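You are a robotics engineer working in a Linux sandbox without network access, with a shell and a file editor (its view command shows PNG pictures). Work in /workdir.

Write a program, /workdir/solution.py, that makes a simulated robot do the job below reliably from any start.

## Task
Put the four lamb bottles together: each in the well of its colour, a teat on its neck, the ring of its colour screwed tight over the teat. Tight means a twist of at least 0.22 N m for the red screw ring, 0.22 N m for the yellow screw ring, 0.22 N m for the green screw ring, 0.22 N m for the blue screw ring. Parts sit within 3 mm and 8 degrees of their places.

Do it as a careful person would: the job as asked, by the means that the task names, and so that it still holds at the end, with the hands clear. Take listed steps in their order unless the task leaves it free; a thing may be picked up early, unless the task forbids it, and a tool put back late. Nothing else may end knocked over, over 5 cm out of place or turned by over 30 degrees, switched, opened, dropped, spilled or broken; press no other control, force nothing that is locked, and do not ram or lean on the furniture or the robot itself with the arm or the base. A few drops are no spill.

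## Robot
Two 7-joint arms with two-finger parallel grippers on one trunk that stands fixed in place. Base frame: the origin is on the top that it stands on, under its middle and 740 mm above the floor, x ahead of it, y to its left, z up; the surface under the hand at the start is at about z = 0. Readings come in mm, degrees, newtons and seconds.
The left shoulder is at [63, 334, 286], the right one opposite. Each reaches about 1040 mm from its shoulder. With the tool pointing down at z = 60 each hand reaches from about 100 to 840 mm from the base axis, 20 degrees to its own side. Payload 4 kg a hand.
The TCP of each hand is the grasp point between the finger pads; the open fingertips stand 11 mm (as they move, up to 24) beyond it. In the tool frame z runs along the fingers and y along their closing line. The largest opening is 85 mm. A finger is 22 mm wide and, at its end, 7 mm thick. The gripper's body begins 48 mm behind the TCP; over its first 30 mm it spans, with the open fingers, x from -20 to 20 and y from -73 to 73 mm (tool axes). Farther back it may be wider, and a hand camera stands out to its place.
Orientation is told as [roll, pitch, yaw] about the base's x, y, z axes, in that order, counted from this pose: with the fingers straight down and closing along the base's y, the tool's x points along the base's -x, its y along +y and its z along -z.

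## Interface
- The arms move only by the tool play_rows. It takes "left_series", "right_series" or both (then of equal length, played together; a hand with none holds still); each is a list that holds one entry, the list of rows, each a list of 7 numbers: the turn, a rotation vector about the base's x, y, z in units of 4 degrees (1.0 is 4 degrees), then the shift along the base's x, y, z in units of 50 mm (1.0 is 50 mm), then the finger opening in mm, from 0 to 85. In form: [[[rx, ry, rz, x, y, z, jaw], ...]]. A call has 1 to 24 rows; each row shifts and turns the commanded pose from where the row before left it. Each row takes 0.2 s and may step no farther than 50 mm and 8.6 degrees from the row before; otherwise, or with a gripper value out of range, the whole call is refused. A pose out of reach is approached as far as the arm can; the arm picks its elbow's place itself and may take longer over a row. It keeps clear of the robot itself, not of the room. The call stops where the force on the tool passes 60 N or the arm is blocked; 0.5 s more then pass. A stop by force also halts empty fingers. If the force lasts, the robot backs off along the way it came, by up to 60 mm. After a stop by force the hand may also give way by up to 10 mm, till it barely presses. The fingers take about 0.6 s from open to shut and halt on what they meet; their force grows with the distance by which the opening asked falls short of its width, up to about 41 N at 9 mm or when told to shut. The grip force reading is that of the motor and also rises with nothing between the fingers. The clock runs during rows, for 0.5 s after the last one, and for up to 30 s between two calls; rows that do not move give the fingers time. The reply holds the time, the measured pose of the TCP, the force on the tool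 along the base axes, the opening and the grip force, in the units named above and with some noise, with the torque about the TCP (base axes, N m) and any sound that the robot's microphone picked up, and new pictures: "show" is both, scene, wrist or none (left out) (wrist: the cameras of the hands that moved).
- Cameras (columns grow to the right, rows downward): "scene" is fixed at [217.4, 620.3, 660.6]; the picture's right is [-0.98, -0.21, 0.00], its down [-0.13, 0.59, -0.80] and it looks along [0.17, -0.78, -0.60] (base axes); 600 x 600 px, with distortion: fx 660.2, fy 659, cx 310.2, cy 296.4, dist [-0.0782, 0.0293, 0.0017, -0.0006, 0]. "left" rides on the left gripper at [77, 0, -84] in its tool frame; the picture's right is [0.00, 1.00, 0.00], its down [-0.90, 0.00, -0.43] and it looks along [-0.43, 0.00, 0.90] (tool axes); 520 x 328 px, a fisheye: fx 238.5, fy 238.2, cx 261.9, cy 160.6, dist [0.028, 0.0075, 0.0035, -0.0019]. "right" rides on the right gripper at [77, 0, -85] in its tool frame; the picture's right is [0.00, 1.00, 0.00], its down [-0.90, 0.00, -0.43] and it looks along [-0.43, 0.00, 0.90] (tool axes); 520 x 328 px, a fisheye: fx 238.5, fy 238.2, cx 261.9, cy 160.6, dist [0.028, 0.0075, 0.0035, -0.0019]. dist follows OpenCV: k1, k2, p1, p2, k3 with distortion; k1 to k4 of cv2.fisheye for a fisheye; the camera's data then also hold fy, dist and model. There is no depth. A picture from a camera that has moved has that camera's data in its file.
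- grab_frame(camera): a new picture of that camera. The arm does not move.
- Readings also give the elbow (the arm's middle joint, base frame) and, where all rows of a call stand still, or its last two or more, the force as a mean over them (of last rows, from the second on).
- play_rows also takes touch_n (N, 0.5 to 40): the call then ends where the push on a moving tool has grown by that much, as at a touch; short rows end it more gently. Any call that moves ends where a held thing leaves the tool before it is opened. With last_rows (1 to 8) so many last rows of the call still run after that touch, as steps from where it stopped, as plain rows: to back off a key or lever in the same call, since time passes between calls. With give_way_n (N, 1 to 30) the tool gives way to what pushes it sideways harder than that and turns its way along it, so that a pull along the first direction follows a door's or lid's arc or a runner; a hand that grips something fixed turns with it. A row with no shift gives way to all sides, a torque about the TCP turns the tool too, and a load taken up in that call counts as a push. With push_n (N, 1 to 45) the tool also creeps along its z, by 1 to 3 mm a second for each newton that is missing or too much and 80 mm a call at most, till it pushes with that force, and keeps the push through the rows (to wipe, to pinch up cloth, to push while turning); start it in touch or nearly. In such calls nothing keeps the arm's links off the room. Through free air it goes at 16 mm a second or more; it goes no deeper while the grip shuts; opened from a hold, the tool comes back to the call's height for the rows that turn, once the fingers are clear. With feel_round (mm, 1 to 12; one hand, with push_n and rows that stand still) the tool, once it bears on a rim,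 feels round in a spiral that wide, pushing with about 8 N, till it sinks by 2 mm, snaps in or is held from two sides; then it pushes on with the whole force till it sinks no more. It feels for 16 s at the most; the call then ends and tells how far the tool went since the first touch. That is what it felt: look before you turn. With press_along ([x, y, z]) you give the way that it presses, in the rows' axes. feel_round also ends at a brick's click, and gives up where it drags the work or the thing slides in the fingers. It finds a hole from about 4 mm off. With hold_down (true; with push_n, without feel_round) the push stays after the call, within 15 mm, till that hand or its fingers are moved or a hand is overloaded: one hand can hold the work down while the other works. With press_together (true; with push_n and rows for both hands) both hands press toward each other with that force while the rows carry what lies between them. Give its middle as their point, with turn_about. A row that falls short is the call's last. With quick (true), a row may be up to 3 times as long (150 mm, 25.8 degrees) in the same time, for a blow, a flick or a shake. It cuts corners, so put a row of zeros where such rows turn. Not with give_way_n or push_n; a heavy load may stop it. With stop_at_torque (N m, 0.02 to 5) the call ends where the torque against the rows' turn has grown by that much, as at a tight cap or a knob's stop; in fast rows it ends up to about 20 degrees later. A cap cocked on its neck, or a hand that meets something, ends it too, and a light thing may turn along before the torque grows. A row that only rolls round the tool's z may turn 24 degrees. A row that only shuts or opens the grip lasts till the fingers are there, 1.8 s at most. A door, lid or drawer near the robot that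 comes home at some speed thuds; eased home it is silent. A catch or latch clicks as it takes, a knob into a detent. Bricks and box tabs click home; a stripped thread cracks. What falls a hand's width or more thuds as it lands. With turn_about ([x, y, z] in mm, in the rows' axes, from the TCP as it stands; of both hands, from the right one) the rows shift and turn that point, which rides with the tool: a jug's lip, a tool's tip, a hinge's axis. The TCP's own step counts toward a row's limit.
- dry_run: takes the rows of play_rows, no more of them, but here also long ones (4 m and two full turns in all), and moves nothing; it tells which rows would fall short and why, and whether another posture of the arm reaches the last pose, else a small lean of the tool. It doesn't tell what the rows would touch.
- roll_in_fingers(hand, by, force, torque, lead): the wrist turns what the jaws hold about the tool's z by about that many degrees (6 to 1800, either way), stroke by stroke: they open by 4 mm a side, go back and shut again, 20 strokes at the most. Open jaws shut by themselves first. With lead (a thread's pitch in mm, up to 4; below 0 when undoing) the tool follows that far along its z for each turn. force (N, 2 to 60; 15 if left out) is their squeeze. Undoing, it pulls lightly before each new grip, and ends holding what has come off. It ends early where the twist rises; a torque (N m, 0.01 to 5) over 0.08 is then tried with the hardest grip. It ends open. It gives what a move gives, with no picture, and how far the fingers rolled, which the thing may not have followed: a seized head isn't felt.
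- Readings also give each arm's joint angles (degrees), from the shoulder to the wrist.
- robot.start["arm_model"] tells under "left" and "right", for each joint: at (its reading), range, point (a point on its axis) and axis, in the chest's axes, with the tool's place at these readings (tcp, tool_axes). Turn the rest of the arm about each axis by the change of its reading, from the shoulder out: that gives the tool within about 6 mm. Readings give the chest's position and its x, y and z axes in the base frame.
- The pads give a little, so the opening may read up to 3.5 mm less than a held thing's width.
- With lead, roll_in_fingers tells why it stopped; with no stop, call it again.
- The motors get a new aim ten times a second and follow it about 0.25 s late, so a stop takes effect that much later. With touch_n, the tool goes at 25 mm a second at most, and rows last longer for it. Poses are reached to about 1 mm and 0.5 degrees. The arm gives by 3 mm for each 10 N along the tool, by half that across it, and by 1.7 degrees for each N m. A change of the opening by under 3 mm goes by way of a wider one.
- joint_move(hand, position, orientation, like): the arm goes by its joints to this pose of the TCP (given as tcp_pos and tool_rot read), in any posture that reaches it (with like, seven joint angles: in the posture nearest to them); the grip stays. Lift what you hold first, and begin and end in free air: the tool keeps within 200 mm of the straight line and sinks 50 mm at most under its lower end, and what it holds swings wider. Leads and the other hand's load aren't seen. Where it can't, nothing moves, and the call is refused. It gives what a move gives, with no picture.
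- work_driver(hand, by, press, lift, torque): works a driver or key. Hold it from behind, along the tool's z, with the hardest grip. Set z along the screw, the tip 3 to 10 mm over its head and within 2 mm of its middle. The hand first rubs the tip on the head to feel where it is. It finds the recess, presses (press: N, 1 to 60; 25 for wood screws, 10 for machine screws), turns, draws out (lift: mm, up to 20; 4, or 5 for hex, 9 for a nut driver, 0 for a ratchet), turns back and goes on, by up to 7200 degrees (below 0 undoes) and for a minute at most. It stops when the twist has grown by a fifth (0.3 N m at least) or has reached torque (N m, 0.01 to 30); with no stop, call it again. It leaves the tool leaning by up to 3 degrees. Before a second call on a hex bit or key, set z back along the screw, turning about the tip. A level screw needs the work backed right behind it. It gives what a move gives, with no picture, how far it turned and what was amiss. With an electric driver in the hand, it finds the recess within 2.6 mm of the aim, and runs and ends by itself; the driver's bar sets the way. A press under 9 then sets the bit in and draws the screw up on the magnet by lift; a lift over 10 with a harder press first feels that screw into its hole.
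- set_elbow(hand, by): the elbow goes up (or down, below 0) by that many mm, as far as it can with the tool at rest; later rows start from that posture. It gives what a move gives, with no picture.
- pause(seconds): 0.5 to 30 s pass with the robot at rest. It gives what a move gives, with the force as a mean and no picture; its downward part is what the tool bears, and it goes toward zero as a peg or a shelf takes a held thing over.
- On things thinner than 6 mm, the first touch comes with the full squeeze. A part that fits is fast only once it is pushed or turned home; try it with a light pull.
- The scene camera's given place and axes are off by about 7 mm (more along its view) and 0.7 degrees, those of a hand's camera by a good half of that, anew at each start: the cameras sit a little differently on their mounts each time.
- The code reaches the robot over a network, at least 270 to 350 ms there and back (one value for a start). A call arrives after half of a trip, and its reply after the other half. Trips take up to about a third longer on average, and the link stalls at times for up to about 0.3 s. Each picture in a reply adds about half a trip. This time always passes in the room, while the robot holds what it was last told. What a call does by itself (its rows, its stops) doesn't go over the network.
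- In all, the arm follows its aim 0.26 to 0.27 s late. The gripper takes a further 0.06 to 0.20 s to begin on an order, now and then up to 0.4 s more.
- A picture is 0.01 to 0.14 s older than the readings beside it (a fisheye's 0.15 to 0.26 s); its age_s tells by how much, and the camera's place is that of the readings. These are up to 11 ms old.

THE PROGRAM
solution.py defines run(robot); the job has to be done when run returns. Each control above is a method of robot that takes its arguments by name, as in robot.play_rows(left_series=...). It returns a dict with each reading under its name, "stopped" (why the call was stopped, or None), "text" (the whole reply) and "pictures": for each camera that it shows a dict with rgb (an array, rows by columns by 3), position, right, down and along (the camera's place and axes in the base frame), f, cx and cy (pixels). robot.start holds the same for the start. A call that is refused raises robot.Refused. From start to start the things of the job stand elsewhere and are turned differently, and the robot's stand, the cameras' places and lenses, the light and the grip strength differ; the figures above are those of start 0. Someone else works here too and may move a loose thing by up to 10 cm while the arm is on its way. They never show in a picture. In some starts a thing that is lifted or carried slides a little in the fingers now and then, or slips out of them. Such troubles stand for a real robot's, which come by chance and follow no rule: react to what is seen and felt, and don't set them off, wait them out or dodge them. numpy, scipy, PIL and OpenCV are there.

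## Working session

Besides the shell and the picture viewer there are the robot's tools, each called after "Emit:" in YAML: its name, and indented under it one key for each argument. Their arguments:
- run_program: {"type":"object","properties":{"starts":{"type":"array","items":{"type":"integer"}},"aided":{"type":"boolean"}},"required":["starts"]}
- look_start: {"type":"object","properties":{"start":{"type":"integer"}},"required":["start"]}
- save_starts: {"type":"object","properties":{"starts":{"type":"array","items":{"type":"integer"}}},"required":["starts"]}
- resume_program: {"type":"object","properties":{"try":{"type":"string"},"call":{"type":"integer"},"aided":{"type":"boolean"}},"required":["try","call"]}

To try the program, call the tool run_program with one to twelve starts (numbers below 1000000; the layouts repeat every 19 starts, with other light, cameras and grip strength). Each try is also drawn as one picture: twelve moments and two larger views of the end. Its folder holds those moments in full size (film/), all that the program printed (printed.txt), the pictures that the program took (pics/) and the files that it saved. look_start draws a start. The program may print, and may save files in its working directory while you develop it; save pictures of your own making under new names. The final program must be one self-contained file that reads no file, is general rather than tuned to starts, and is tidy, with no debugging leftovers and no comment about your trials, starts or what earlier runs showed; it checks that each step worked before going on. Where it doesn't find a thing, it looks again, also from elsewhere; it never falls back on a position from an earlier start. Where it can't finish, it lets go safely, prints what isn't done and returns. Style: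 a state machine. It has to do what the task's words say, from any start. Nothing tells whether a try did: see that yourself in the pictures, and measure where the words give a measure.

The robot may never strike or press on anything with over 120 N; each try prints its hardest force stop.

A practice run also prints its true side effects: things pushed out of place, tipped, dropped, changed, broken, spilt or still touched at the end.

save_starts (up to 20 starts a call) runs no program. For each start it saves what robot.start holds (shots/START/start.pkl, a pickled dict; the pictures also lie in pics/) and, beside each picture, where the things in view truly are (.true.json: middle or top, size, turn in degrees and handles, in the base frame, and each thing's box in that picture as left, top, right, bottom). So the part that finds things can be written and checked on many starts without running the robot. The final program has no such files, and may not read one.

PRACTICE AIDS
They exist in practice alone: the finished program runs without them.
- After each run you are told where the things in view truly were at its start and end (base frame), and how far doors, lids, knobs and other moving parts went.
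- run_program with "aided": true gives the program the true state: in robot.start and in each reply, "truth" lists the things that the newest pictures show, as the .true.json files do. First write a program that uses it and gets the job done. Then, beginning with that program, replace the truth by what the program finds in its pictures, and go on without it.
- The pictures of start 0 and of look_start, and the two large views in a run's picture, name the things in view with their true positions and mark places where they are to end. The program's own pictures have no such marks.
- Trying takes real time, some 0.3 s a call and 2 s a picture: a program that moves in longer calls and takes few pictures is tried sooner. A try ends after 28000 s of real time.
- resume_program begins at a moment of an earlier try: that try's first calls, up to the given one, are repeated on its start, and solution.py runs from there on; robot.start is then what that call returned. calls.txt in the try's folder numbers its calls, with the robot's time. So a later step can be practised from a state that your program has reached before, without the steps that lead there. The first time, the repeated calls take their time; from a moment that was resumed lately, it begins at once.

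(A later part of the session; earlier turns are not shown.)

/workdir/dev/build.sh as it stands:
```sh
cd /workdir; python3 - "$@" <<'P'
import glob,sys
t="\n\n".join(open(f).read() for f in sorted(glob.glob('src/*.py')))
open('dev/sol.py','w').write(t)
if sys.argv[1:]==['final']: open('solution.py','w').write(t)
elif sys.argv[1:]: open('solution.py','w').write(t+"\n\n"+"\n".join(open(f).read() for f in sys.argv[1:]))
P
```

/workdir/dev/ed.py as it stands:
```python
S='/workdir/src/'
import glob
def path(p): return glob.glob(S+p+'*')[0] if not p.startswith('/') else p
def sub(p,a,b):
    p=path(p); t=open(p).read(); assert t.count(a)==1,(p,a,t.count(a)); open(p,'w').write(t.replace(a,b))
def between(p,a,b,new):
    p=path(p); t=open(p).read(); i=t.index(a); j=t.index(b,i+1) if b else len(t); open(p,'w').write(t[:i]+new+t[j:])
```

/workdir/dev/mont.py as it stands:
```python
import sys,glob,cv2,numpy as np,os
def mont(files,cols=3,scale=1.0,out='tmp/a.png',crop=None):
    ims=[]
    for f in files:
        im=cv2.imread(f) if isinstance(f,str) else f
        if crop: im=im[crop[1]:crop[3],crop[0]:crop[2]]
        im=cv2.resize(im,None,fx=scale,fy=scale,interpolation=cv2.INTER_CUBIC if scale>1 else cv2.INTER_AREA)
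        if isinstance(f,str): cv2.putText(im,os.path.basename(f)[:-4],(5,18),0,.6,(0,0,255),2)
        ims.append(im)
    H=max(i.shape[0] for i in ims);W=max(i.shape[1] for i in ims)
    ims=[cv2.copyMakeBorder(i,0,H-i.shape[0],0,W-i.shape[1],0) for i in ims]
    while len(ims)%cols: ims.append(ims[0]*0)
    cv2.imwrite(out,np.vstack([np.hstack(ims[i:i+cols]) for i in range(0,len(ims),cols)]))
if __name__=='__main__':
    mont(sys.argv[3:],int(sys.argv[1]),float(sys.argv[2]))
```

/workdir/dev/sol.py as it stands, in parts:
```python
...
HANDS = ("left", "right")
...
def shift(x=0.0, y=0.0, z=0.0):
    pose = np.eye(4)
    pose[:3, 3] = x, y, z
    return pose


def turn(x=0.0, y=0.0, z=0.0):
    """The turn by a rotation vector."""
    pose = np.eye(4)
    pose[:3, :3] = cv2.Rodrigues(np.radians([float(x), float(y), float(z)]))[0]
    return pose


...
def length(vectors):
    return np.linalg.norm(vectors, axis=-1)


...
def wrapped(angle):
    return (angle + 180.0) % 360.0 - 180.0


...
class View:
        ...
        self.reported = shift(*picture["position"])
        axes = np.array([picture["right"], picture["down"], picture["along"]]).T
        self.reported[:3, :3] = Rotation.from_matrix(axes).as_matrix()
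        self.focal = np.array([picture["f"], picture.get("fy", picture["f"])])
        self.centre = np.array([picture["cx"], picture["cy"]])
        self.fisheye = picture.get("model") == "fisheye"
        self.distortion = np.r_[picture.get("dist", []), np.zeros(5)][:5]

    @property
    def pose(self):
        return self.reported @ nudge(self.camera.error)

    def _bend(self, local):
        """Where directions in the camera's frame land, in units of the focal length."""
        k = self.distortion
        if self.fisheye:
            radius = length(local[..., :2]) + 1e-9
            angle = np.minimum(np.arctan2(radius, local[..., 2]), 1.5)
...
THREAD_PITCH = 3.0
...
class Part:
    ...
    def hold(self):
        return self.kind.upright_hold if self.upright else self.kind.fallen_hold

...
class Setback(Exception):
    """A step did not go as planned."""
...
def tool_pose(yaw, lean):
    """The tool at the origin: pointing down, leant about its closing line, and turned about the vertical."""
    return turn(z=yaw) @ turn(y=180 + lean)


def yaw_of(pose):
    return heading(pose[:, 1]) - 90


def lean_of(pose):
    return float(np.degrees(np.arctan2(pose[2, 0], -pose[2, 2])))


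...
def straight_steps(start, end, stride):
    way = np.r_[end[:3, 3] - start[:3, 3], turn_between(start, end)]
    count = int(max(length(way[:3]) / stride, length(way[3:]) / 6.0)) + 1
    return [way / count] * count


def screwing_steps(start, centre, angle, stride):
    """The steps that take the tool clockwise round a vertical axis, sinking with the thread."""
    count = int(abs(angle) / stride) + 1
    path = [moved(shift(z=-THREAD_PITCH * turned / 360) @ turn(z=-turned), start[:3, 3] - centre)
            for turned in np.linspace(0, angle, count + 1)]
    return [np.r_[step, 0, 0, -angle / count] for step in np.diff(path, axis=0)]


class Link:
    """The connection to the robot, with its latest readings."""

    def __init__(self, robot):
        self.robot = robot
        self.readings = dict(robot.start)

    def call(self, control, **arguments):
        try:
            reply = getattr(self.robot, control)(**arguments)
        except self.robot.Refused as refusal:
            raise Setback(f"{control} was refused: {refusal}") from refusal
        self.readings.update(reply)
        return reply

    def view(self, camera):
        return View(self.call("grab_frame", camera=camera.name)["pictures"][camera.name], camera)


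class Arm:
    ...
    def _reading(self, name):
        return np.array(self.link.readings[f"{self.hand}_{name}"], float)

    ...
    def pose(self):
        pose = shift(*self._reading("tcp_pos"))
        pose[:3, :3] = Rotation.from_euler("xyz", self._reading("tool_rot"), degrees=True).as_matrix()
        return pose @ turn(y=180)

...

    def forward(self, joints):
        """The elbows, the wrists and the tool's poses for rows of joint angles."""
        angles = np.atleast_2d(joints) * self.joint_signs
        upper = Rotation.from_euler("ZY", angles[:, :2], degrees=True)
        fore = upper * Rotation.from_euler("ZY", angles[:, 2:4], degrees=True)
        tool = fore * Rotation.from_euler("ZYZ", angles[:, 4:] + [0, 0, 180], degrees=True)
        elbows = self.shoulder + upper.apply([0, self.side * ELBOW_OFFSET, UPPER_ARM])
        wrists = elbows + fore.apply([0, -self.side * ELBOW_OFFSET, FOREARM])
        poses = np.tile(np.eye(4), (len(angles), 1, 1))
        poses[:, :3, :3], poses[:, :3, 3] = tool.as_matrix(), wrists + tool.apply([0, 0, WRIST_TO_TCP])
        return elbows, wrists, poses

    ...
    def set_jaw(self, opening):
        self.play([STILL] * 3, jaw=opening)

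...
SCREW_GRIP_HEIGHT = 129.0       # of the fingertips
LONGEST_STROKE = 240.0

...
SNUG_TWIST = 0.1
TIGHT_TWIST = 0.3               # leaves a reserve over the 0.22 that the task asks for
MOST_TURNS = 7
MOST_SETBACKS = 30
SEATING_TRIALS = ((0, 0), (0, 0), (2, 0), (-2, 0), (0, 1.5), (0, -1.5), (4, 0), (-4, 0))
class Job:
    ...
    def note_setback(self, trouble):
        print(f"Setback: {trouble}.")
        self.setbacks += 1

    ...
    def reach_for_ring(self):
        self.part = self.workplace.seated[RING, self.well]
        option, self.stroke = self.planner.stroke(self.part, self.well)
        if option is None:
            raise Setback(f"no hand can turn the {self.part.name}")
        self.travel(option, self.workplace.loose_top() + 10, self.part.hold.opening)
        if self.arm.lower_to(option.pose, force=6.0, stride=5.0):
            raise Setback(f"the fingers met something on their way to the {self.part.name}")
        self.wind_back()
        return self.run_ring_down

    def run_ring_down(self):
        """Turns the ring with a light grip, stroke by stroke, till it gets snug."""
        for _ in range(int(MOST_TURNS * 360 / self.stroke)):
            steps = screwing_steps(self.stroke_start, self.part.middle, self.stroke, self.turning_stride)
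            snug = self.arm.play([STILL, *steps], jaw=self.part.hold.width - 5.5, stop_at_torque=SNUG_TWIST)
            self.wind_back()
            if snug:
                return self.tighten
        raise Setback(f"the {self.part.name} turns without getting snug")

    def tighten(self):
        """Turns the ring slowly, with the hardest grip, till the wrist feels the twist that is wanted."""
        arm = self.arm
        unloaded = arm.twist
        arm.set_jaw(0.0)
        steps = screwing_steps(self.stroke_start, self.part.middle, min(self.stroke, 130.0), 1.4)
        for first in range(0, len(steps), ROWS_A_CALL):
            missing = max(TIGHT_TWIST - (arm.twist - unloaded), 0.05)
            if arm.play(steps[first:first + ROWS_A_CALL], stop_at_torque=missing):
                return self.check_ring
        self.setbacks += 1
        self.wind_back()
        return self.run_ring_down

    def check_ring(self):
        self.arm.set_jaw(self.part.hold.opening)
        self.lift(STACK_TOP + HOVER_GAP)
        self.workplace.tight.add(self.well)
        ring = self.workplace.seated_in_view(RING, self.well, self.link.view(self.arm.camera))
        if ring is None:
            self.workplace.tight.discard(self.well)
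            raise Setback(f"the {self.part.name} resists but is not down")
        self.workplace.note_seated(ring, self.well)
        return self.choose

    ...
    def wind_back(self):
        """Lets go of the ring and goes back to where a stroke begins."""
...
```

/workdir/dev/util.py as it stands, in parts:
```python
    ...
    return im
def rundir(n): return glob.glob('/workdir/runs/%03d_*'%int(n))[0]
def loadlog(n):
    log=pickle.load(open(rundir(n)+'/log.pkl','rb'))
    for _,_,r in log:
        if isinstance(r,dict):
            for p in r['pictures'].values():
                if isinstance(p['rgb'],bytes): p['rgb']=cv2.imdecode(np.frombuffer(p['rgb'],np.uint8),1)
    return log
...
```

View /workdir/runs/009_start0/film.png

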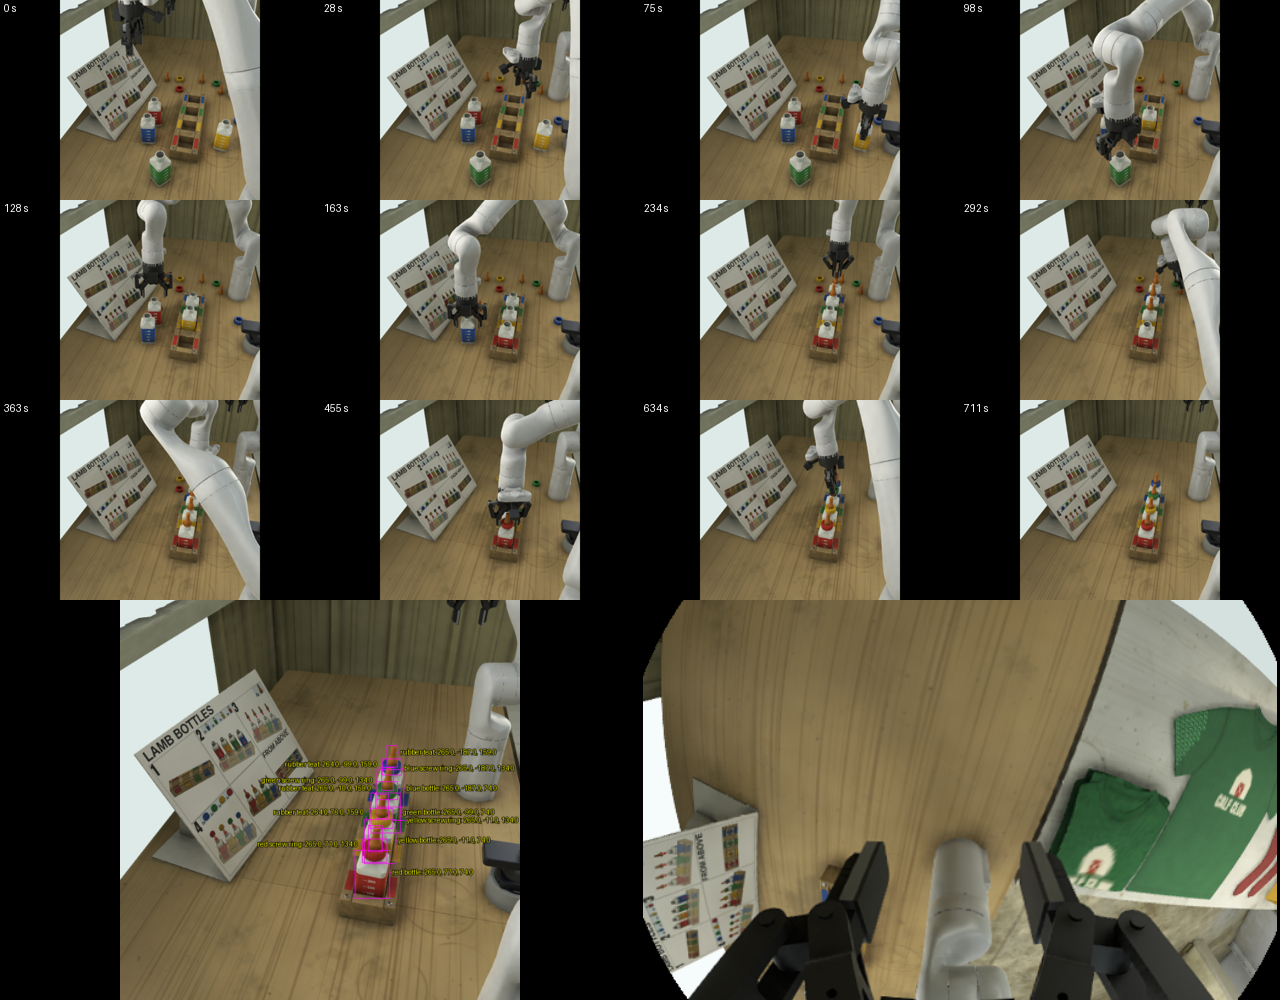

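```bash
cd /workdir; cat > dev/tr.sh <<'P'
# usage: tr.sh RUN START from to [width]
f=/workdir/runs/$(printf %03d $1)_start$2/trace.txt
awk -v a=$3 -v b=$4 '/^   [0-9]+ /{n=$1} (n+0>=a && n+0<=b){print}' $f | grep -v "^   [0-9]* grab" | sed -E 's/ q \[[^]]*\]//; s/ +/ /g; s/\[ /[/g; s/ \]/]/g; s/play_ //; s/STATE //; s/ rt [0-9.]+//; s/the force on the tool changed.*got/TOUCH/; s/\((left|right) hand\)//; s/.stopped.: .stopped in//' | cut -c1-${5:-220}
P
sh dev/tr.sh 9 0 132 205 250
```

```text
 132 l {'touch_n': 4.0} t 306.1 [269.8 73.1 190.6] [-0.1 -22.2 150.2] [-0.7 -0.4 0.6] Mz -0.02 o 12.4 40.5 { row 11 : TOUCH"}
 load [18. 0. 56.] slant -22.1 foot [265.9 75.4 131.9]
release 
 133 l t 307.9 [269.6 74.2 190.7] [-0.1 -22.2 150.2] [0.2 0. -0.9] Mz 0.01 o 37.9 0.0 
 134 l t 309.2 [269.4 74.1 225.1] [-0.1 -22.1 150.2] [-0.1 -0.3 0.4] Mz -0.01 o 37.9 0.1 
 seated rubber teat [265.5 75.7 132.] tilt 0 q 0.93 off [-0.1 -1. 0.] share 0.94
choose 
approach blue ring [61. -127. -0.] tilt 0 q 0.67
 136 l t 311.9 [269.3 74.1 225.6] [-0.1 -22.2 150.2] [-0.7 -1. 0.4] Mz 0.03 o 57.9 0.1 
 137 joint l t 313.4 [226.8 37.3 239.3] [1.9 -16.6 131.2] [0.4 0.2 -0.3] Mz -0.01 o 57.9 0.0 
 138 joint l t 316.4 [60.2 -127. 83.4] [-0.2 0. 75.] [0.5 -0.3 1.2] Mz 0.0 o 57.9 0.0 
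grip blue ring [61.7 -127.9 -0.] tilt 0 q 0.73
 140 l {'touch_n': 6.0} t 320.4 [62.6 -127.8 24.4] [-0.1 0. 75.1] [0.2 0.1 -0.3] Mz -0.01 o 57.8 0.1 
 141 l t 322.3 [62.6 -128. 24.8] [-0.1 0.1 75.1] [1. -0.9 -0.4] Mz 0.03 o 39.7 40.8 
 143 l t 324.5 [62.3 -128.6 91.6] [0. -0.1 75.1] [-1. -0.9 -0.6] Mz -0.02 o 39.7 41.0 
 load [0.3 0. 24.8] slant 0.1 foot [62.2 -128.9 66.8]
carry 
 144 joint l t 326.9 [105.8 -99.1 250.6] [-0.4 -0.4 82.5] [-0.3 -0.6 -0.7] Mz -0.02 o 39.7 40.6 
 145 joint l t 329.2 [265.8 -187.2 226.8] [0.1 0.3 104.8] [0.5 1.3 0.2] Mz -0.01 o 39.7 40.1 
seat 
 147 l {'touch_n': 4.0} t 333.0 [265.7 -187.6 173.] [0. -0.3 105.3] [-0.1 1.4 -0.8] Mz -0.01 o 39.7 41.0 
 148 l {'touch_n': 4.0} t 336.6 [265.8 -187.7 159.4] [0.1 0.1 104.8] [-0.3 0.1 0.4] Mz 0.0 o 39.7 41.5 { row 12 : TOUCH"}
 load [0.3 0. 24.8] slant 0.1 foot [265.8 -188.1 134.6]
release 
 149 l t 338.4 [266.1 -188.4 159.5] [0. 0.1 104.8] [-0.3 -0.6 -0.4] Mz 0.02 o 58.2 0.0 
 150 l t 339.9 [266. -188. 220.4] [0. 0.1 104.8] [-0.1 0. -0.1] Mz -0.03 o 57.5 0.1 
 seated blue ring [266.4 -187.3 132.9] tilt 0 q 0.52 off [0.9 -0.1 -2.1] share 0.72
choose 
reach_for_ring 
 152 joint l t 341.7 [267. -187.7 219.9] [0.1 0.1 104.8] [0.4 0.1 -0.5] Mz -0.03 o 58.0 0.0 
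 153 l {'touch_n': 6.0} t 345.6 [266.2 -187.2 150.9] [0.1 0.1 105.3] [-0.2 0.6 0.6] Mz 0.0 o 57.6 0.1 
 154 l t 348.5 [265.9 -187.3 151.6] [0. -0.4 -135.] [-0.6 0.5 1.] Mz -0.01 o 50.9 0.0 
run_ring_down 
 155 l {'stop_at_torque': 0.1} t 353.1 [266. -186.8 150.] [-0.3 -0.3 -15.] [-1. 0.6 2.2] Mz 0.04 o 39.6 16.6 
 156 l t 357.8 [266.2 -187.4 151.4] [0. 0.2 -135.] [-0.4 0.3 0.6] Mz -0.02 o 50.7 0.1 
 157 l {'stop_at_torque': 0.1} t 362.7 [266.3 -187.7 149.8] [-0.1 0.3 -14.9] [-1. -0.3 1.8] Mz 0.01 o 39.6 16.5 
 158 l t 367.5 [266.3 -187.5 150.8] [0.4 -0.1 -135.1] [-0.7 0.7 0.2] Mz -0.01 o 51.0 0.1 
 159 l {'stop_at_torque': 0.1} t 372.3 [267. -187.2 149.3] [-0.1 -0.1 -15.] [-1.6 0.4 2.1] Mz 0.03 o 39.9 16.9 
 160 l t 377.2 [265.7 -187.2 151.4] [0.2 -0.1 -135.3] [-0.2 -1. 0.] Mz 0.0 o 50.1 0.0 
 161 l {'stop_at_torque': 0.1} t 382.5 [266.3 -187.7 149.5] [0.1 -0.3 -14.9] [0.5 -1.3 0.3] Mz 0.01 o 39.8 16.5 
 162 l t 388.2 [266.2 -186.8 151.5] [0. 0.1 -135.3] [0.1 -0.6 -0.7] Mz -0.03 o 50.0 0.1 
 163 l {'stop_at_torque': 0.1} t 391.6 [265.7 -186.7 150.3] [0.1 0.7 95.2] [-1.1 0.8 1.4] Mz 0.0 o 39.5 18.3 { row 8 : the torque grew by the amount asked; the commanded pose is now the measured one', 'stopped in row 8 (left hand)': 'the torque grew 
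 164 l t 394.8 [266.2 -188.4 152.1] [0.2 0. -134.5] [1.3 0.3 0.5] Mz 0.01 o 49.8 0.1 
tighten 
 165 l t 396.5 [266.4 -188.2 152.2] [0.2 0. -134.6] [0.2 0.4 0.6] Mz 0.03 o 40.9 40.2 
 166 l {'stop_at_torque': 0.28} t 398.4 [266.2 -187.7 152.] [0.1 -0.3 -140.2] [0.2 0.3 -0.1] Mz 0.0 o 40.9 40.3 { row 6 : the torque grew by the amount asked; the commanded pose is now the measured one', 'stopped in row 6 (left hand)': 'the torque gr
check_ring 
 167 l t 400.4 [266.2 -187.6 152.] [0.1 -0.3 -140.1] [-0.2 0.4 0.5] Mz -0.03 o 57.6 0.1 
 168 l t 402.0 [267. -187.9 221.1] [0.2 -0.2 -140.1] [-0.4 0. -0.2] Mz 0.0 o 57.6 0.1 
 seated blue ring [264.5 -187.9 123.7] tilt 0 q 0.53 off [-1. -0.6 -2.3] share 0.68
choose 
approach red ring [351.1 -306.3 -0.] tilt 0 q 0.64
 170 joint l t 406.6 [283.5 -209.8 261.1] [-7.4 4.2 -129.3] [1. -0.9 0.] Mz 0.02 o 57.6 0.0 
 171 joint l t 408.7 [350.9 -306.1 83.5] [-0.2 -0.2 -120.2] [0. -0.1 0.5] Mz 0.0 o 57.6 0.1 
grip red ring [351.4 -307.7 -0.] tilt 0 q 0.86
 173 l {'touch_n': 6.0} t 412.8 [351.4 -307.8 24.7] [0.2 0.2 -119.7] [0.3 0.6 -0.4] Mz -0.01 o 57.6 0.0 
 174 l t 414.7 [351.4 -307.8 24.9] [0.3 0.1 -119.7] [0.3 -0.6 -0.8] Mz -0.02 o 40.4 40.9 
 176 l t 417.0 [351.3 -307.7 91.2] [0.3 0.1 -119.7] [0.2 0.4 0.5] Mz 0.02 o 40.4 40.8 
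 load [0.4 0. 24.9] slant 0.1 foot [351.7 -307.3 66.3]
carry 
 177 joint l t 421.8 [265.7 76.7 227.6] [0.1 0.1 -90.] [0. 0.2 0.1] Mz 0.01 o 40.4 40.9 
seat 
 179 l {'touch_n': 4.0} t 425.6 [265.5 74.7 172.] [0.1 0.1 -90.] [0.9 -0.2 -0.4] Mz 0.01 o 40.4 40.7 
 180 l {'touch_n': 4.0} t 428.9 [264.5 75.1 159.6] [0.1 0.1 -90.] [-0.3 1.1 -0.2] Mz 0.05 o 40.4 40.8 { row 12 : TOUCH"}
 load [0.4 0. 24.9] slant 0.1 foot [264.5 75.6 134.7]
release 
 181 l t 430.8 [264.6 75.1 159.6] [-0.4 0. -90.] [0.2 -0.9 -0.5] Mz -0.01 o 58.5 0.1 
 182 l t 432.3 [264.4 75.5 220.7] [-0.3 0. -90.] [-0.5 -0.7 -0.7] Mz -0.01 o 58.5 0.1 
 seated red ring [264.5 75. 133.] tilt 0 q 0.56 off [-1.1 -1.7 -2.] share 0.75
choose 
reach_for_ring 
 184 joint l t 439.2 [264.2 74.7 219.3] [0. -0.2 165.3] [-0.3 0.8 0.7] Mz -0.01 o 58.5 0.1 
 185 l {'touch_n': 6.0} t 443.1 [264.8 75.9 152.7] [-0.2 0.2 164.8] [-0.2 -0.5 0.8] Mz 0.0 o 58.5 0.0 
 186 l t 446.0 [265. 74.2 151.1] [0.3 -0.1 -74.9] [-0.4 0. 0.5] Mz -0.02 o 50.3 0.1 
run_ring_down 
 187 l {'stop_at_torque': 0.1} t 450.6 [264.8 74.6 150.1] [0.4 0.2 44.8] [0.2 1.8 1.1] Mz -0.01 o 40.5 20.2 
 188 l t 455.2 [264.4 74.7 151.1] [0. -0.4 -74.6] [-0.8 0.1 -1.] Mz 0.02 o 50.9 0.1 
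 189 l {'stop_at_torque': 0.1} t 459.4 [265.1 74.5 149.9] [0.2 -0.1 45.2] [0.3 2.6 2.8] Mz -0.01 o 40.0 20.6 
 190 l t 464.0 [263.8 74.9 149.9] [-0.4 -0.2 -74.8] [-0.3 0.5 -0.2] Mz 0.02 o 51.0 0.1 
 191 l {'stop_at_torque': 0.1} t 468.4 [263.4 75.4 148.9] [-0.3 -0.1 44.7] [0. 1. 3.3] Mz 0.02 o 40.5 20.2 
 192 l t 472.9 [265.1 74.7 151.1] [-0.1 0. -74.8] [-0.1 0. 0.3] Mz -0.01 o 50.9 0.1 
 193 l {'stop_at_torque': 0.1} t 477.4 [265. 75.7 149.4] [0.2 -0.1 45.] [0.1 2.4 2.3] Mz -0.02 o 40.4 20.6 
 194 l t 481.9 [263.8 74.1 150.5] [-0.4 0.1 -74.6] [-0.5 0. 0.3] Mz 0.0 o 50.8 0.1 
 195 l {'stop_at_torque': 0.1} t 485.2 [265.2 75.2 149.9] [-0.8 0.1 158.8] [0.8 0.8 0.4] Mz -0.05 o 40.9 21.6 { row 8 : the torque grew by the amount asked; the commanded pose is now the measured one', 'stopped in row 8 (left hand)': 'the torque grew
 196 l t 488.2 [264. 75.2 152.3] [-0.1 -0.1 -74.6] [0.7 -0.5 0.1] Mz -0.06 o 50.1 0.1 
tighten 
 197 l t 490.1 [264.6 75.3 152.2] [-0.3 0. -74.7] [0.9 0.1 3.2] Mz -0.02 o 39.8 40.7 
 198 l {'stop_at_torque': 0.26} t 492.1 [264.2 75.2 152.3] [-0.1 -0.1 -80.5] [0.8 -0.5 0.4] Mz 0.01 o 39.8 40.3 { row 6 : the torque grew by the amount asked; the commanded pose is now the measured one', 'stopped in row 6 (left hand)': 'the torque gr
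check_ring 
 199 l t 493.9 [264.3 75.2 152.3] [-0.1 -0.1 -80.5] [-0.1 0.1 0.5] Mz -0.01 o 58.0 0.1 
 200 l t 495.6 [263.6 75.7 220.5] [0. -0.2 -80.5] [-0.3 -0.4 -0.5] Mz 0.02 o 58.0 0.1 
 seated red ring [265.8 76. 123.3] tilt 0 q 0.50 off [0.2 -0.7 -2.7] share 0.72
choose 
approach yellow ring [365. -401.7 -0.] tilt 0 q 0.86
 202 joint l t 499.6 [303.7 202.4 252.8] [-17.2 -11.7 -84.8] [0.3 0.6 -0.7] Mz 0.01 o 58.0 0.0 
 203 joint l t 506.8 [127.7 580.9 359.8] [0. -0.2 -104.9] [-0.4 -0.1 0.] Mz -0.01 o 58.0 0.1 
 204 r t 508.4 [127.1 -581.2 360.1] [-0.1 -0.2 105.2] [-0.4 0. 0.] Mz -0.02 o 57.7 0.0 
 205 joint r t 512.4 [365. -401.4 83.8] [0.2 -0.1 119.8] [0.6 -0.7 -0.6] Mz 0.01 o 57.7 0.1 
```

```bash
cd /workdir; cat > /tmp/e.py <<'P'
import sys; sys.path.insert(0,'dev')
from ed import *
sub('/workdir/dev/util.py',"def rundir(n): return glob.glob('/workdir/runs/%03d_*'%int(n))[0]","def rundir(n): return glob.glob('/workdir/runs/%03d_start%s'%((int(n[0]),n[1]) if isinstance(n,(tuple,list)) else (int(n),'*')))[0]")
P
python3 /tmp/e.py; cp solution.py tmp/sol009.py; cat > dev/t12.py <<'P'
from util import *
for s in (0,4):
  log=loadlog((9,s))
  for i,(n,k,r) in enumerate(log):
    if 'stop_at_torque' in k and r['stopped']:
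        h='left' if 'left_series' in k else 'right'
        for j in (i-1,i,i+1):
            r=log[j][2]; p=np.array(r[h+'_tcp_pos'])
            print(s,j,k['stop_at_torque'] if j==i else '   ',r[h+'_tool_rot'][2],r[h+'_moment'][2],[(t['yaw'],t['tilt']) for t in r['truth'] if length(p[:2]-t['centre'][:2])<15],end=' | ')
        print()
P
python3 dev/t12.py; sed -n 160,168p runs/009_start0/calls.txt | cut -c1-200
cat > solution.py <<'P'
import numpy as np
def run(robot):
    def play(rows,jaw,**k):
        r=robot.play_rows(left_series=[[[0,0,a/4,0,0,0,jaw] for a in rows]],**k)
        p=np.array(r['left_tcp_pos'])
        print(sum(rows),r['left_tool_rot'][2],r['left_moment'][2],r.get('left_mean moment'),r['left_opening'],[(t['yaw']) for t in r['truth'] if np.linalg.norm(p[:2]-t['centre'][:2])<15],r.get('heard') or '',r['stopped'] and 'stop')
        return r
    r=play([0,0,0],0); print(r['text'])
    r=robot.pause(seconds=1); print(r['text'])
    for i in range(30):
        r=play([-1,0,0],0)
        if r['left_moment'][2]>0.42: break
    for i in range(22):
        r=play([1,0,0],0)
P
```

```text
0 162     -135.3 -0.03 [(-9.0, 0), (-92.0, 0), (1.0, 0)] | 0 163 0.1 95.2 0.0 [(-4.0, 0), (-87.0, 0), (-129.0, 0)] | 0 164     -134.5 0.01 [(-4.0, 0), (-87.0, 0), (-129.0, 0)] | 
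0 165     -134.6 0.03 [(-6.0, 1), (-88.0, 1), (-131.0, 1)] | 0 166 0.27999999999999997 -140.2 0.0 [(-10.0, 1), (-92.0, 1), (-135.0, 1)] | 0 167     -140.1 -0.03 [(-10.0, 0), (-92.0, 0), (-135.0, 0)] | 
0 194     -74.6 0.0 [(-91.0, 0), (143.0, 0), (8.0, 0)] | 0 195 0.1 158.8 -0.05 [(-87.0, 1), (147.0, 1), (-117.0, 1)] | 0 196     -74.6 -0.06 [(-87.0, 0), (147.0, 0), (-117.0, 0)] | 
0 197     -74.7 -0.02 [(-88.0, 0), (146.0, 0), (-118.0, 0)] | 0 198 0.26 -80.5 0.01 [(-93.0, 1), (141.0, 1), (-124.0, 1)] | 0 199     -80.5 -0.01 [(-93.0, 0), (141.0, 0), (-124.0, 0)] | 
0 229     -14.9 -0.01 [(-91.0, 0), (179.0, 0), (4.0, 0)] | 0 230 0.1 -144.4 -0.01 [(-86.0, 0), (-176.0, 0), (-126.0, 0)] | 0 231     -15.0 0.01 [(-87.0, 0), (-176.0, 0), (-126.0, 0)] | 
0 232     -15.0 0.0 [(-88.0, 1), (-178.0, 1), (-127.0, 1)] | 0 233 0.31 -26.7 0.09 [(-93.0, 1), (177.0, 1), (-133.0, 1)] | 0 234     -26.7 0.02 [(-93.0, 0), (177.0, 0), (-132.0, 0)] | 
0 265     -89.9 -0.02 [(90.0, 0), (178.0, 0), (-44.0, 0)] | 0 266 0.1 140.2 -0.21 [(95.0, 1), (-177.0, 1), (-174.0, 1)] | 0 267     -89.5 0.0 [(94.0, 0), (-179.0, 0), (-175.0, 0)] | 
0 268     -89.5 -0.04 [(94.0, 0), (-179.0, 0), (-175.0, 0)] | 0 269 0.33999999999999997 -95.7 -0.02 [(89.0, 0), (177.0, 0), (-180.0, 0)] | 0 270     -95.7 0.0 [(89.0, 0), (177.0, 0), (-180.0, 0)] | 
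4 168     -29.8 -0.01 [(108.0, 0), (177.0, 0), (47.0, 0)] | 4 169 0.1 -153.2 -0.03 [(115.0, 0), (-176.0, 0), (-74.0, 0)] | 4 170     -29.6 -0.01 [(114.0, 0), (-176.0, 0), (-74.0, 0)] | 
4 171     -29.7 0.02 [(114.0, 0), (-177.0, 0), (-75.0, 0)] | 4 172 0.27 -36.8 -0.03 [(108.0, 0), (177.0, 0), (-82.0, 0)] | 4 173     -36.8 -0.02 [(108.0, 0), (177.0, 0), (-82.0, 0)] | 
4 202     0.1 0.0 [(-2.0, 0), (-93.0, 0), (50.0, 0)] | 4 203 0.1 -127.0 -0.08 [(4.0, 0), (-88.0, 0), (-75.0, 0)] | 4 204     0.5 0.0 [(3.0, 0), (-88.0, 0), (-75.0, 0)] | 
4 205     0.4 0.0 [(3.0, 0), (-88.0, 0), (-76.0, 0)] | 4 206 0.3 -6.9 -0.02 [(-3.0, 0), (-95.0, 0), (-82.0, 0)] | 4 207     -6.8 0.01 [(-3.0, 0), (-95.0, 0), (-82.0, 0)] | 
4 236     0.2 0.01 [(-91.0, 0), (88.0, 0), (16.0, 0)] | 4 237 0.1 -135.0 -0.03 [(-86.0, 1), (93.0, 1), (-118.0, 1)] | 4 238     0.2 0.01 [(-87.0, 0), (92.0, 0), (-119.0, 0)] | 
4 239     0.3 0.01 [(-87.0, 0), (92.0, 0), (-119.0, 0)] | 4 240 0.3 -19.5 0.02 [(-93.0, 0), (87.0, 0), (-125.0, 0)] | 4 241     -19.5 0.03 [(-93.0, 0), (87.0, 0), (-125.0, 0)] | 
4 269     15.1 -0.02 [(-92.0, 0), (-160.0, 0), (33.0, 0)] | 4 270 0.1 -112.0 -0.06 [(-86.0, 0), (-155.0, 0), (-92.0, 0)] | 4 271     15.0 -0.01 [(-86.0, 0), (-155.0, 0), (-92.0, 0)] | 
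4 272     14.9 -0.04 [(-86.0, 0), (-155.0, 0), (-92.0, 0)] | 4 273 0.32999999999999996 5.7 -0.02 [(-93.0, 0), (-162.0, 0), (-99.0, 0)] | 4 274     5.7 -0.01 [(-93.0, 0), (-162.0, 0), (-99.0, 0)] | 
160 377.2 s play_rows
161 382.5 s play_rows
162 388.2 s play_rows
163 391.6 s play_rows
164 394.8 s play_rows
165 396.5 s play_rows
166 398.4 s play_rows
167 400.4 s play_rows
168 402.0 s play_rows
```

Emit:
resume_program:
  try: "009_start0"
  call: 164
  aided: true

```text
start 0: the program ran to its end; ended at 458 s after 42 calls; force stops 0; side effects: lamb ring blue is still touched; picture: runs/010_start0/film.png
truly, at the start (base frame, mm): red bottle middle [413.0, -45.0, 64.0], turned -77.0 degrees; rubber teat middle [413.0, -133.0, 27.0], turned 61.0 degrees; yellow bottle middle [133.0, 25.0, 64.0], turned -98.0 degrees; rubber teat middle [433.0, -385.0, 27.0], turned -82.0 degrees; green bottle middle [326.0, 213.0, 64.0], turned -129.0 degrees; rubber teat middle [244.0, -410.0, 27.0], turned 179.0 degrees; blue bottle middle [412.0, 54.0, 64.0], turned -79.0 degrees; rubber teat middle [142.0, -326.0, 27.0], turned 175.0 degrees; red screw ring middle [351.0, -307.0, 9.0], turned -141.0 degrees; yellow screw ring middle [365.0, -402.0, 9.0], turned 108.0 degrees; green screw ring middle [167.0, -404.0, 9.0], turned -136.0 degrees; blue screw ring middle [61.0, -128.0, 9.0], turned -151.0 degrees; bottle leaflet middle [602.0, -126.0, 133.0], turned -99.0 degrees
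truly, at the end (base frame, mm): red bottle middle [265.0, 76.0, 74.0], turned -90.0 degrees; rubber teat middle [267.0, -99.0, 159.0], turned 91.0 degrees; yellow bottle middle [266.0, -11.0, 74.0], turned -90.0 degrees; rubber teat middle [265.0, -188.0, 159.0], turned -2.0 degrees; green bottle middle [266.0, -99.0, 74.0], turned -180.0 degrees; rubber teat middle [265.0, -11.0, 159.0], turned 179.0 degrees; blue bottle middle [265.0, -187.0, 74.0], turned -87.0 degrees; rubber teat middle [265.0, 76.0, 159.0], turned 145.0 degrees; red screw ring middle [351.0, -307.0, 9.0], turned -141.0 degrees; yellow screw ring middle [365.0, -402.0, 9.0], turned 108.0 degrees; green screw ring middle [167.0, -404.0, 9.0], turned -136.0 degrees; blue screw ring middle [266.0, -188.0, 135.0], turned -117.0 degrees; bottle leaflet middle [602.0, -126.0, 133.0], turned -99.0 degrees
t_tool_rot: [-0.1, -0.2, 105.2]
right_force: [0.6, 0.9, 0.5]
right_mean force: [0.06, -0.28, -0.2]
right_moment: [0.01, 0.03, 0.0]
right_opening: 37.7
right_gripper_force: 0.1
right_joint angles: [-72.1, -7.1, 2.9, 103.3, 0.3, 84.0, 0.1]
right_elbow: [37.8, -283.5, 704.0]
chest position: [0.0, -0.0, 285.8]
chest axes: [[1.0, 0.0, 0.0], [0.0, 1.0, 0.0], [0.0, 0.0, 1.0]]
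-1 -135.9 0.0 None 41.0 [-7.0, -90.0, -132.0]  None
-1 -136.7 -0.01 None 41.0 [-8.0, -90.0, -133.0]  None
-1 -137.7 0.02 None 41.0 [-9.0, -91.0, -134.0]  None
-1 -138.6 -0.01 None 41.0 [-10.0, -92.0, -135.0]  None
-1 -139.5 0.03 None 41.0 [-11.0, -93.0, -136.0]  None
-1 -140.3 0.31 None 41.0 [-11.0, -93.0, -136.0]  None
-1 -141.3 0.3 None 41.0 [-11.0, -94.0, -136.0]  None
-1 -142.4 0.3 None 41.0 [-11.0, -93.0, -137.0]  None
-1 -143.3 0.29 None 41.0 [-11.0, -93.0, -137.0]  None
-1 -144.5 0.22 None 40.5 [-12.0, -94.0, -137.0]  None
-1 -145.5 0.22 None 40.5 [-12.0, -94.0, -137.0]  None
-1 -146.5 0.2 None 40.5 [-11.0, -93.0, -137.0]  None
-1 -147.6 0.06 None 40.0 [-11.0, -93.0, -137.0]  None
-1 -148.6 0.04 None 40.0 [-11.0, -93.0, -137.0]  None
-1 -149.4 0.09 None 40.0 [-11.0, -93.0, -137.0]  None
-1 -150.4 0.22 None 40.0 [-12.0, -93.0, -137.0]  None
-1 -151.3 0.38 None 39.7 [-12.0, -94.0, -137.0]  None
-1 -152.1 0.44 None 39.7 [-12.0, -94.0, -138.0]  None
1 -151.8 0.02 None 39.7 [-12.0, -93.0, -137.0]  None
1 -150.8 -0.01 None 39.7 [-11.0, -92.0, -136.0]  None
1 -149.7 0.01 None 39.7 [-10.0, -91.0, -135.0]  None
1 -148.8 0.0 None 39.7 [-9.0, -90.0, -134.0]  None
1 -147.7 -0.01 None 39.7 [-8.0, -89.0, -133.0]  None
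1 -146.8 0.01 None 39.7 [-7.0, -88.0, -132.0]  None
1 -145.8 -0.06 None 39.7 [-6.0, -87.0, -131.0]  None
1 -145.0 -0.12 None 39.7 [-5.0, -87.0, -131.0]  None
1 -144.6 -0.27 None 39.7 [-5.0, -86.0, -130.0]  None
1 -143.4 -0.34 None 39.7 [-4.0, -86.0, -129.0]  None
1 -142.1 -0.26 None 39.7 [-4.0, -86.0, -128.0]  None
1 -141.4 -0.23 None 39.7 [-4.0, -86.0, -127.0]  None
1 -140.1 -0.2 None 39.7 [-3.0, -86.0, -126.0]  None
1 -139.4 -0.17 None 39.7 [-3.0, -87.0, -125.0]  None
1 -138.0 -0.11 None 39.7 [-3.0, -87.0, -124.0]  None
1 -136.9 -0.1 None 39.7 [-3.0, -87.0, -123.0]  None
1 -136.0 -0.1 None 39.7 [-3.0, -87.0, -122.0]  None
1 -134.8 -0.03 None 39.7 [-3.0, -87.0, -121.0]  None
1 -133.9 -0.08 None 39.7 [-2.0, -87.0, -120.0]  None
1 -133.0 -0.04 None 39.7 [-2.0, -87.0, -119.0]  None
1 -131.8 -0.04 None 39.7 [-2.0, -87.0, -118.0]  None
1 -130.9 -0.04 None 39.7 [-2.0, -87.0, -117.0]  None
```

```bash
cd /workdir; cat > dev/t12.py <<'P'
from util import *
for s in (0,4):
  log=loadlog((9,s))
  for h in HANDS:
    m=np.array([r[h+'_moment']+r[h+'_force'] for n,k,r in log if isinstance(r,dict) and h+'_moment' in r and r[h+'_gripper_force']<1])
    print(s,h,len(m),m.mean(0).round(3).tolist(),m.std(0).round(3).tolist(),abs(m).max(0))
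  # in-hand motion
  for i,(n,k,r) in enumerate(log):
    if n=='grab_frame' or not isinstance(r,dict): continue
    if r.get('heard'): print(i,r['heard'])
P
python3 dev/t12.py; head -c 1500 runs/010_start0/printed.txt | tail -c 900
```

```text
0 left 170 [0.001, -0.0, -0.002, -0.015, 0.014, 0.009] [0.022, 0.019, 0.018, 0.508, 0.486, 0.478] [0.06 0.06 0.07 1.6  1.3  1.2 ]
0 right 166 [-0.002, -0.0, -0.002, 0.034, -0.007, 0.02] [0.02, 0.021, 0.019, 0.533, 0.523, 0.543] [0.06 0.07 0.06 1.6  1.4  1.6 ]
4 left 196 [-0.001, -0.0, 0.0, 0.016, -0.062, 0.033] [0.019, 0.02, 0.02, 0.53, 0.495, 0.495] [0.06 0.06 0.05 2.2  1.5  1.3 ]
4 right 143 [0.002, -0.001, 0.001, 0.033, 0.067, 0.037] [0.022, 0.022, 0.02, 0.555, 0.515, 0.455] [0.06 0.06 0.07 1.6  1.2  1.4 ]
.1
right_joint angles: [-72.1, -7.1, 2.9, 103.3, 0.3, 84.0, 0.1]
right_elbow: [37.8, -283.5, 704.0]
left joints allow a turn about the tool's z of: [320.0, -100.0]
chest position: [0.0, -0.0, 285.8]
chest axes: [[1.0, 0.0, 0.0], [0.0, 1.0, 0.0], [0.0, 0.0, 1.0]]
clock: 398.5
left_tcp_pos: [266.4, -188.2, 152.3]
left_tool_rot: [0.2, 0.0, -134.6]
left_force: [-0.3, -0.1, 1.0]
left_mean force: [-0.09, 0.05, 0.14]
left_moment: [0.01, -0.01, 0.01]
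left_opening: 41.0
left_gripper_force: 40.5
left_joint angles: [102.3, 61.5, 80.0, 77.4, -60.1, 87.3, -73.6]
left_elbow: [-12.2, -38.4, 482.6]
right_tcp_pos: [126.9, -581.3, 360.2]
right_tool_rot: [-0.1, -0.2, 105.2]
right_force: [0.6, 0.9, 0.5]
right_mean force: [0.06, -0.28, -0.2]
right_moment: [0.01, 0.03, 0.0]
right_opening: 37.7
right_gripper_force: 0.1
right_joint angles: [-72.1, -7.1, 2.9, 103.3, 0.3, 84.0, 0.1]
right_elbow: [37.8, -283.5, 70
```

```bash
cd /workdir; cat > dev/t12.py <<'P'
from util import *
for s,a,b in ((0,152,171),(0,184,203),(4,158,176)):
  log=loadlog((9,s))
  for i,(n,k,r) in enumerate(log):
    if a<=i<=b and n!='grab_frame':
        h=k.get('hand') or ('left' if 'left_series' in k else 'right')
        print(i,h[0],n[:4],int(r[h+'_tool_rot'][2]),np.round(r[h+'_joint angles']).astype(int).tolist(),np.round(r[h+'_elbow']).astype(int).tolist())
P
python3 dev/t12.py
```

```text
152 l join 104 [68, 38, 0, 69, 0, 73, 7] [160, 96, 621]
153 l play 105 [68, 41, 0, 76, 0, 63, 6] [168, 76, 603]
154 l play -135 [102, 62, 82, 78, -62, 89, -72] [-8, -39, 474]
155 l play -15 [40, 56, -62, 75, 49, 76, 94] [332, 119, 528]
156 l play -135 [100, 56, 70, 77, -52, 81, -77] [4, -20, 515]
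157 l play -14 [40, 57, -63, 74, 50, 78, 94] [334, 113, 521]
158 l play -135 [99, 54, 65, 78, -49, 78, -79] [16, -11, 531]
159 l play -15 [40, 56, -62, 75, 48, 77, 94] [328, 115, 524]
160 l play -135 [100, 55, 67, 78, -50, 79, -78] [11, -16, 525]
161 l play -14 [40, 58, -65, 75, 52, 78, 92] [336, 113, 520]
162 l play -135 [100, 55, 67, 77, -50, 79, -78] [11, -12, 527]
163 l play 95 [58, 42, -18, 76, 13, 63, 7] [212, 96, 600]
164 l play -134 [102, 62, 80, 77, -60, 87, -74] [-8, -36, 482]
165 l play -134 [102, 62, 80, 77, -60, 87, -74] [-8, -34, 484]
166 l play -140 [102, 61, 79, 78, -59, 86, -68] [-7, -31, 487]
167 l play -140 [102, 61, 79, 78, -59, 86, -68] [-7, -31, 487]
168 l play -140 [101, 56, 81, 71, -56, 94, -72] [3, -20, 514]
170 l join -129 [74, 49, 20, 42, -14, 100, -112] [153, 26, 561]
171 l join -120 [66, 68, 2, 32, -2, 81, -125] [223, -26, 444]
184 l join 165 [48, 9, -4, 114, 0, 57, -37] [108, 284, 704]
185 l play 164 [50, 15, -1, 122, 1, 43, -37] [135, 248, 691]
186 l play -74 [108, 37, 84, 123, -43, 60, -106] [-5, 85, 621]
187 l play 44 [-1, 43, -81, 120, 49, 63, 31] [342, 345, 596]
188 l play -74 [108, 40, 88, 124, -46, 64, -102] [-17, 63, 602]
189 l play 45 [-1, 52, -90, 120, 56, 72, 22] [388, 348, 549]
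190 l play -74 [108, 40, 87, 124, -46, 63, -102] [-11, 66, 605]
191 l play 44 [-1, 42, -80, 121, 49, 61, 31] [335, 345, 602]
192 l play -74 [108, 39, 86, 123, -45, 63, -103] [-12, 68, 608]
193 l play 45 [-1, 42, -80, 120, 48, 62, 32] [334, 348, 605]
194 l play -74 [108, 39, 86, 123, -45, 63, -103] [-11, 67, 609]
195 l play 158 [44, 16, -10, 121, 5, 43, -36] [147, 253, 691]
196 l play -74 [108, 40, 88, 123, -46, 64, -102] [-16, 64, 602]
197 l play -74 [108, 40, 88, 123, -46, 64, -102] [-12, 64, 605]
198 l play -80 [108, 39, 87, 123, -45, 63, -98] [-14, 69, 608]
199 l play -80 [108, 39, 86, 123, -45, 63, -98] [-14, 69, 608]
200 l play -80 [116, 34, 97, 116, -36, 72, -104] [-33, 109, 632]
202 l join -84 [67, 15, 70, 113, -26, 81, -80] [117, 226, 690]
203 l join -104 [-72, -7, 3, 103, 0, 84, 0] [38, 283, 702]
158 r join -150 [50, 10, -3, 113, 0, 57, -23] [112, -275, 702]
159 r play -150 [50, 17, -3, 120, 1, 44, -24] [140, -237, 687]
160 r play -29 [0, 46, -84, 118, 51, 66, 42] [359, -337, 582]
161 r play 90 [108, 40, 86, 121, -46, 64, -90] [-18, -62, 603]
162 r play -29 [1, 54, -91, 118, 57, 74, 35] [395, -338, 543]
163 r play 89 [109, 42, 87, 122, -48, 65, -88] [-20, -53, 592]
164 r play -29 [1, 53, -90, 118, 56, 73, 36] [388, -338, 546]
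165 r play 90 [109, 43, 89, 122, -49, 67, -86] [-25, -48, 587]
166 r play -29 [0, 51, -89, 119, 55, 71, 37] [383, -342, 555]
167 r play 90 [109, 45, 90, 122, -49, 68, -85] [-26, -40, 579]
168 r play -29 [0, 50, -87, 118, 54, 70, 39] [377, -336, 561]
169 r play -153 [55, 16, 4, 120, -2, 43, -24] [130, -233, 688]
170 r play -29 [2, 41, -78, 118, 47, 62, 48] [333, -331, 606]
171 r play -29 [2, 41, -78, 118, 47, 62, 47] [333, -331, 606]
172 r play -36 [2, 40, -76, 118, 45, 60, 42] [323, -328, 612]
173 r play -36 [2, 40, -76, 118, 45, 60, 42] [323, -328, 612]
174 r play -36 [-4, 35, -84, 111, 37, 70, 49] [290, -359, 636]
176 r join -69 [-4, 15, -62, 116, 27, 75, 39] [163, -344, 693]
```

```bash
cd /workdir; cat > /tmp/e.py <<'P'
import sys; sys.path.insert(0,'dev')
from ed import *
between('50','def screwing_steps','class Link','''def screwed(pose, centre, angle):
    """The pose turned clockwise round a vertical axis, and sunk with the thread."""
    return shift(*centre) @ shift(z=-THREAD_PITCH * angle / 360) @ turn(z=-angle) @ shift(*-centre) @ pose


def screwing_steps(start, centre, angle):
    """A tool that only rolls about its own axis may take longer steps than one that leans."""
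    count = int(abs(angle) / (22.0 if abs(lean_of(start)) < 3 else 8.0)) + 1
    path = [screwed(start, centre, turned)[:3, 3] for turned in np.linspace(0, angle, count + 1)]
    return [np.r_[step, 0, 0, -angle / count] for step in np.diff(path, axis=0)]


''')
between('50','''    @property
    def twist''','''    @property
    def holds_load''','')
sub('50','''    def forward(self''','''    def twist_about(self, centre):
        """The torque about a vertical axis with which the work resists being screwed down."""
        lever = (self.pose[:3, 3] - centre) / 1000
        return float((self._reading("moment") + np.cross(lever, self._reading("force")))[2])

    def forward(self''')
sub('50','[STILL] * 3','[STILL] * 2')
sub('60','LONGEST_STROKE = 240.0','LONGEST_STROKE = 150.0')
between('70','''    @property
    def stroke_start''','def run(robot)','''    def wind_back(self, angle):
        """Lets go of the ring and turns to where the middle of a stroke is this angle ahead."""
        arm, centre = self.arm, self.part.middle
        goal = screwed(self.option.pose, centre, -angle)
        turned = wrapped(yaw_of(goal) - yaw_of(arm.pose))
        steps = screwing_steps(arm.pose, centre, -turned) + straight_steps(screwed(arm.pose, centre, -turned), goal, 5.0)
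        arm.play([STILL, *steps], jaw=self.part.hold.width + 10)


''')
between('70','''        self.wind_back()
        return self.run_ring_down

    def run_ring_down''','    def check_ring','''        return self.run_ring_down

    def run_ring_down(self):
        """Turns the ring with a light grip, stroke by stroke, till it gets snug."""
        for _ in range(int(MOST_TURNS * 360 / self.stroke)):
            self.wind_back(self.stroke / 2)
            steps = screwing_steps(self.arm.pose, self.part.middle, self.stroke)
            if self.arm.play([STILL, *steps], jaw=self.part.hold.width - 5.5, stop_at_torque=SNUG_TWIST):
                return self.tighten
        raise Setback(f"the {self.part.name} turns without getting snug")

    def tighten(self):
        """Turns the ring bit by bit with the hardest grip, till at a standstill it bears the twist that is wanted."""
        arm, centre = self.arm, self.part.middle
        self.wind_back(0.0)
        arm.set_jaw(0.0)
        for _ in range(int(self.stroke / 2 / TIGHTENING_STEP)):
            arm.play(screwing_steps(arm.pose, centre, TIGHTENING_STEP))
            if arm.twist_about(centre) > TIGHT_TWIST:
                return self.check_ring
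        self.note_setback(f"the {self.part.name} is not tight yet")
        return self.run_ring_down

''')
sub('70','MOST_TURNS = 7','TIGHTENING_STEP = 1.5\nMOST_TURNS = 7')
P
python3 /tmp/e.py; sh dev/build.sh dev/trace.py; sed -i 's/^MOST_SETBACKS = 30/MOST_SETBACKS = 8/' solution.py; python3 -c "
import sys; sys.path.insert(0,'dev')
from util import *
print(screwing_steps(shift(1,2,3)@tool_pose(10,0),np.array([1.,2,0]),-50))"
```

```text
[array([ 0.  ,  0.  ,  0.14,  0.  ,  0.  , 16.67]), array([ 0.  ,  0.  ,  0.14,  0.  ,  0.  , 16.67]), array([-0.  ,  0.  ,  0.14,  0.  ,  0.  , 16.67])]
```

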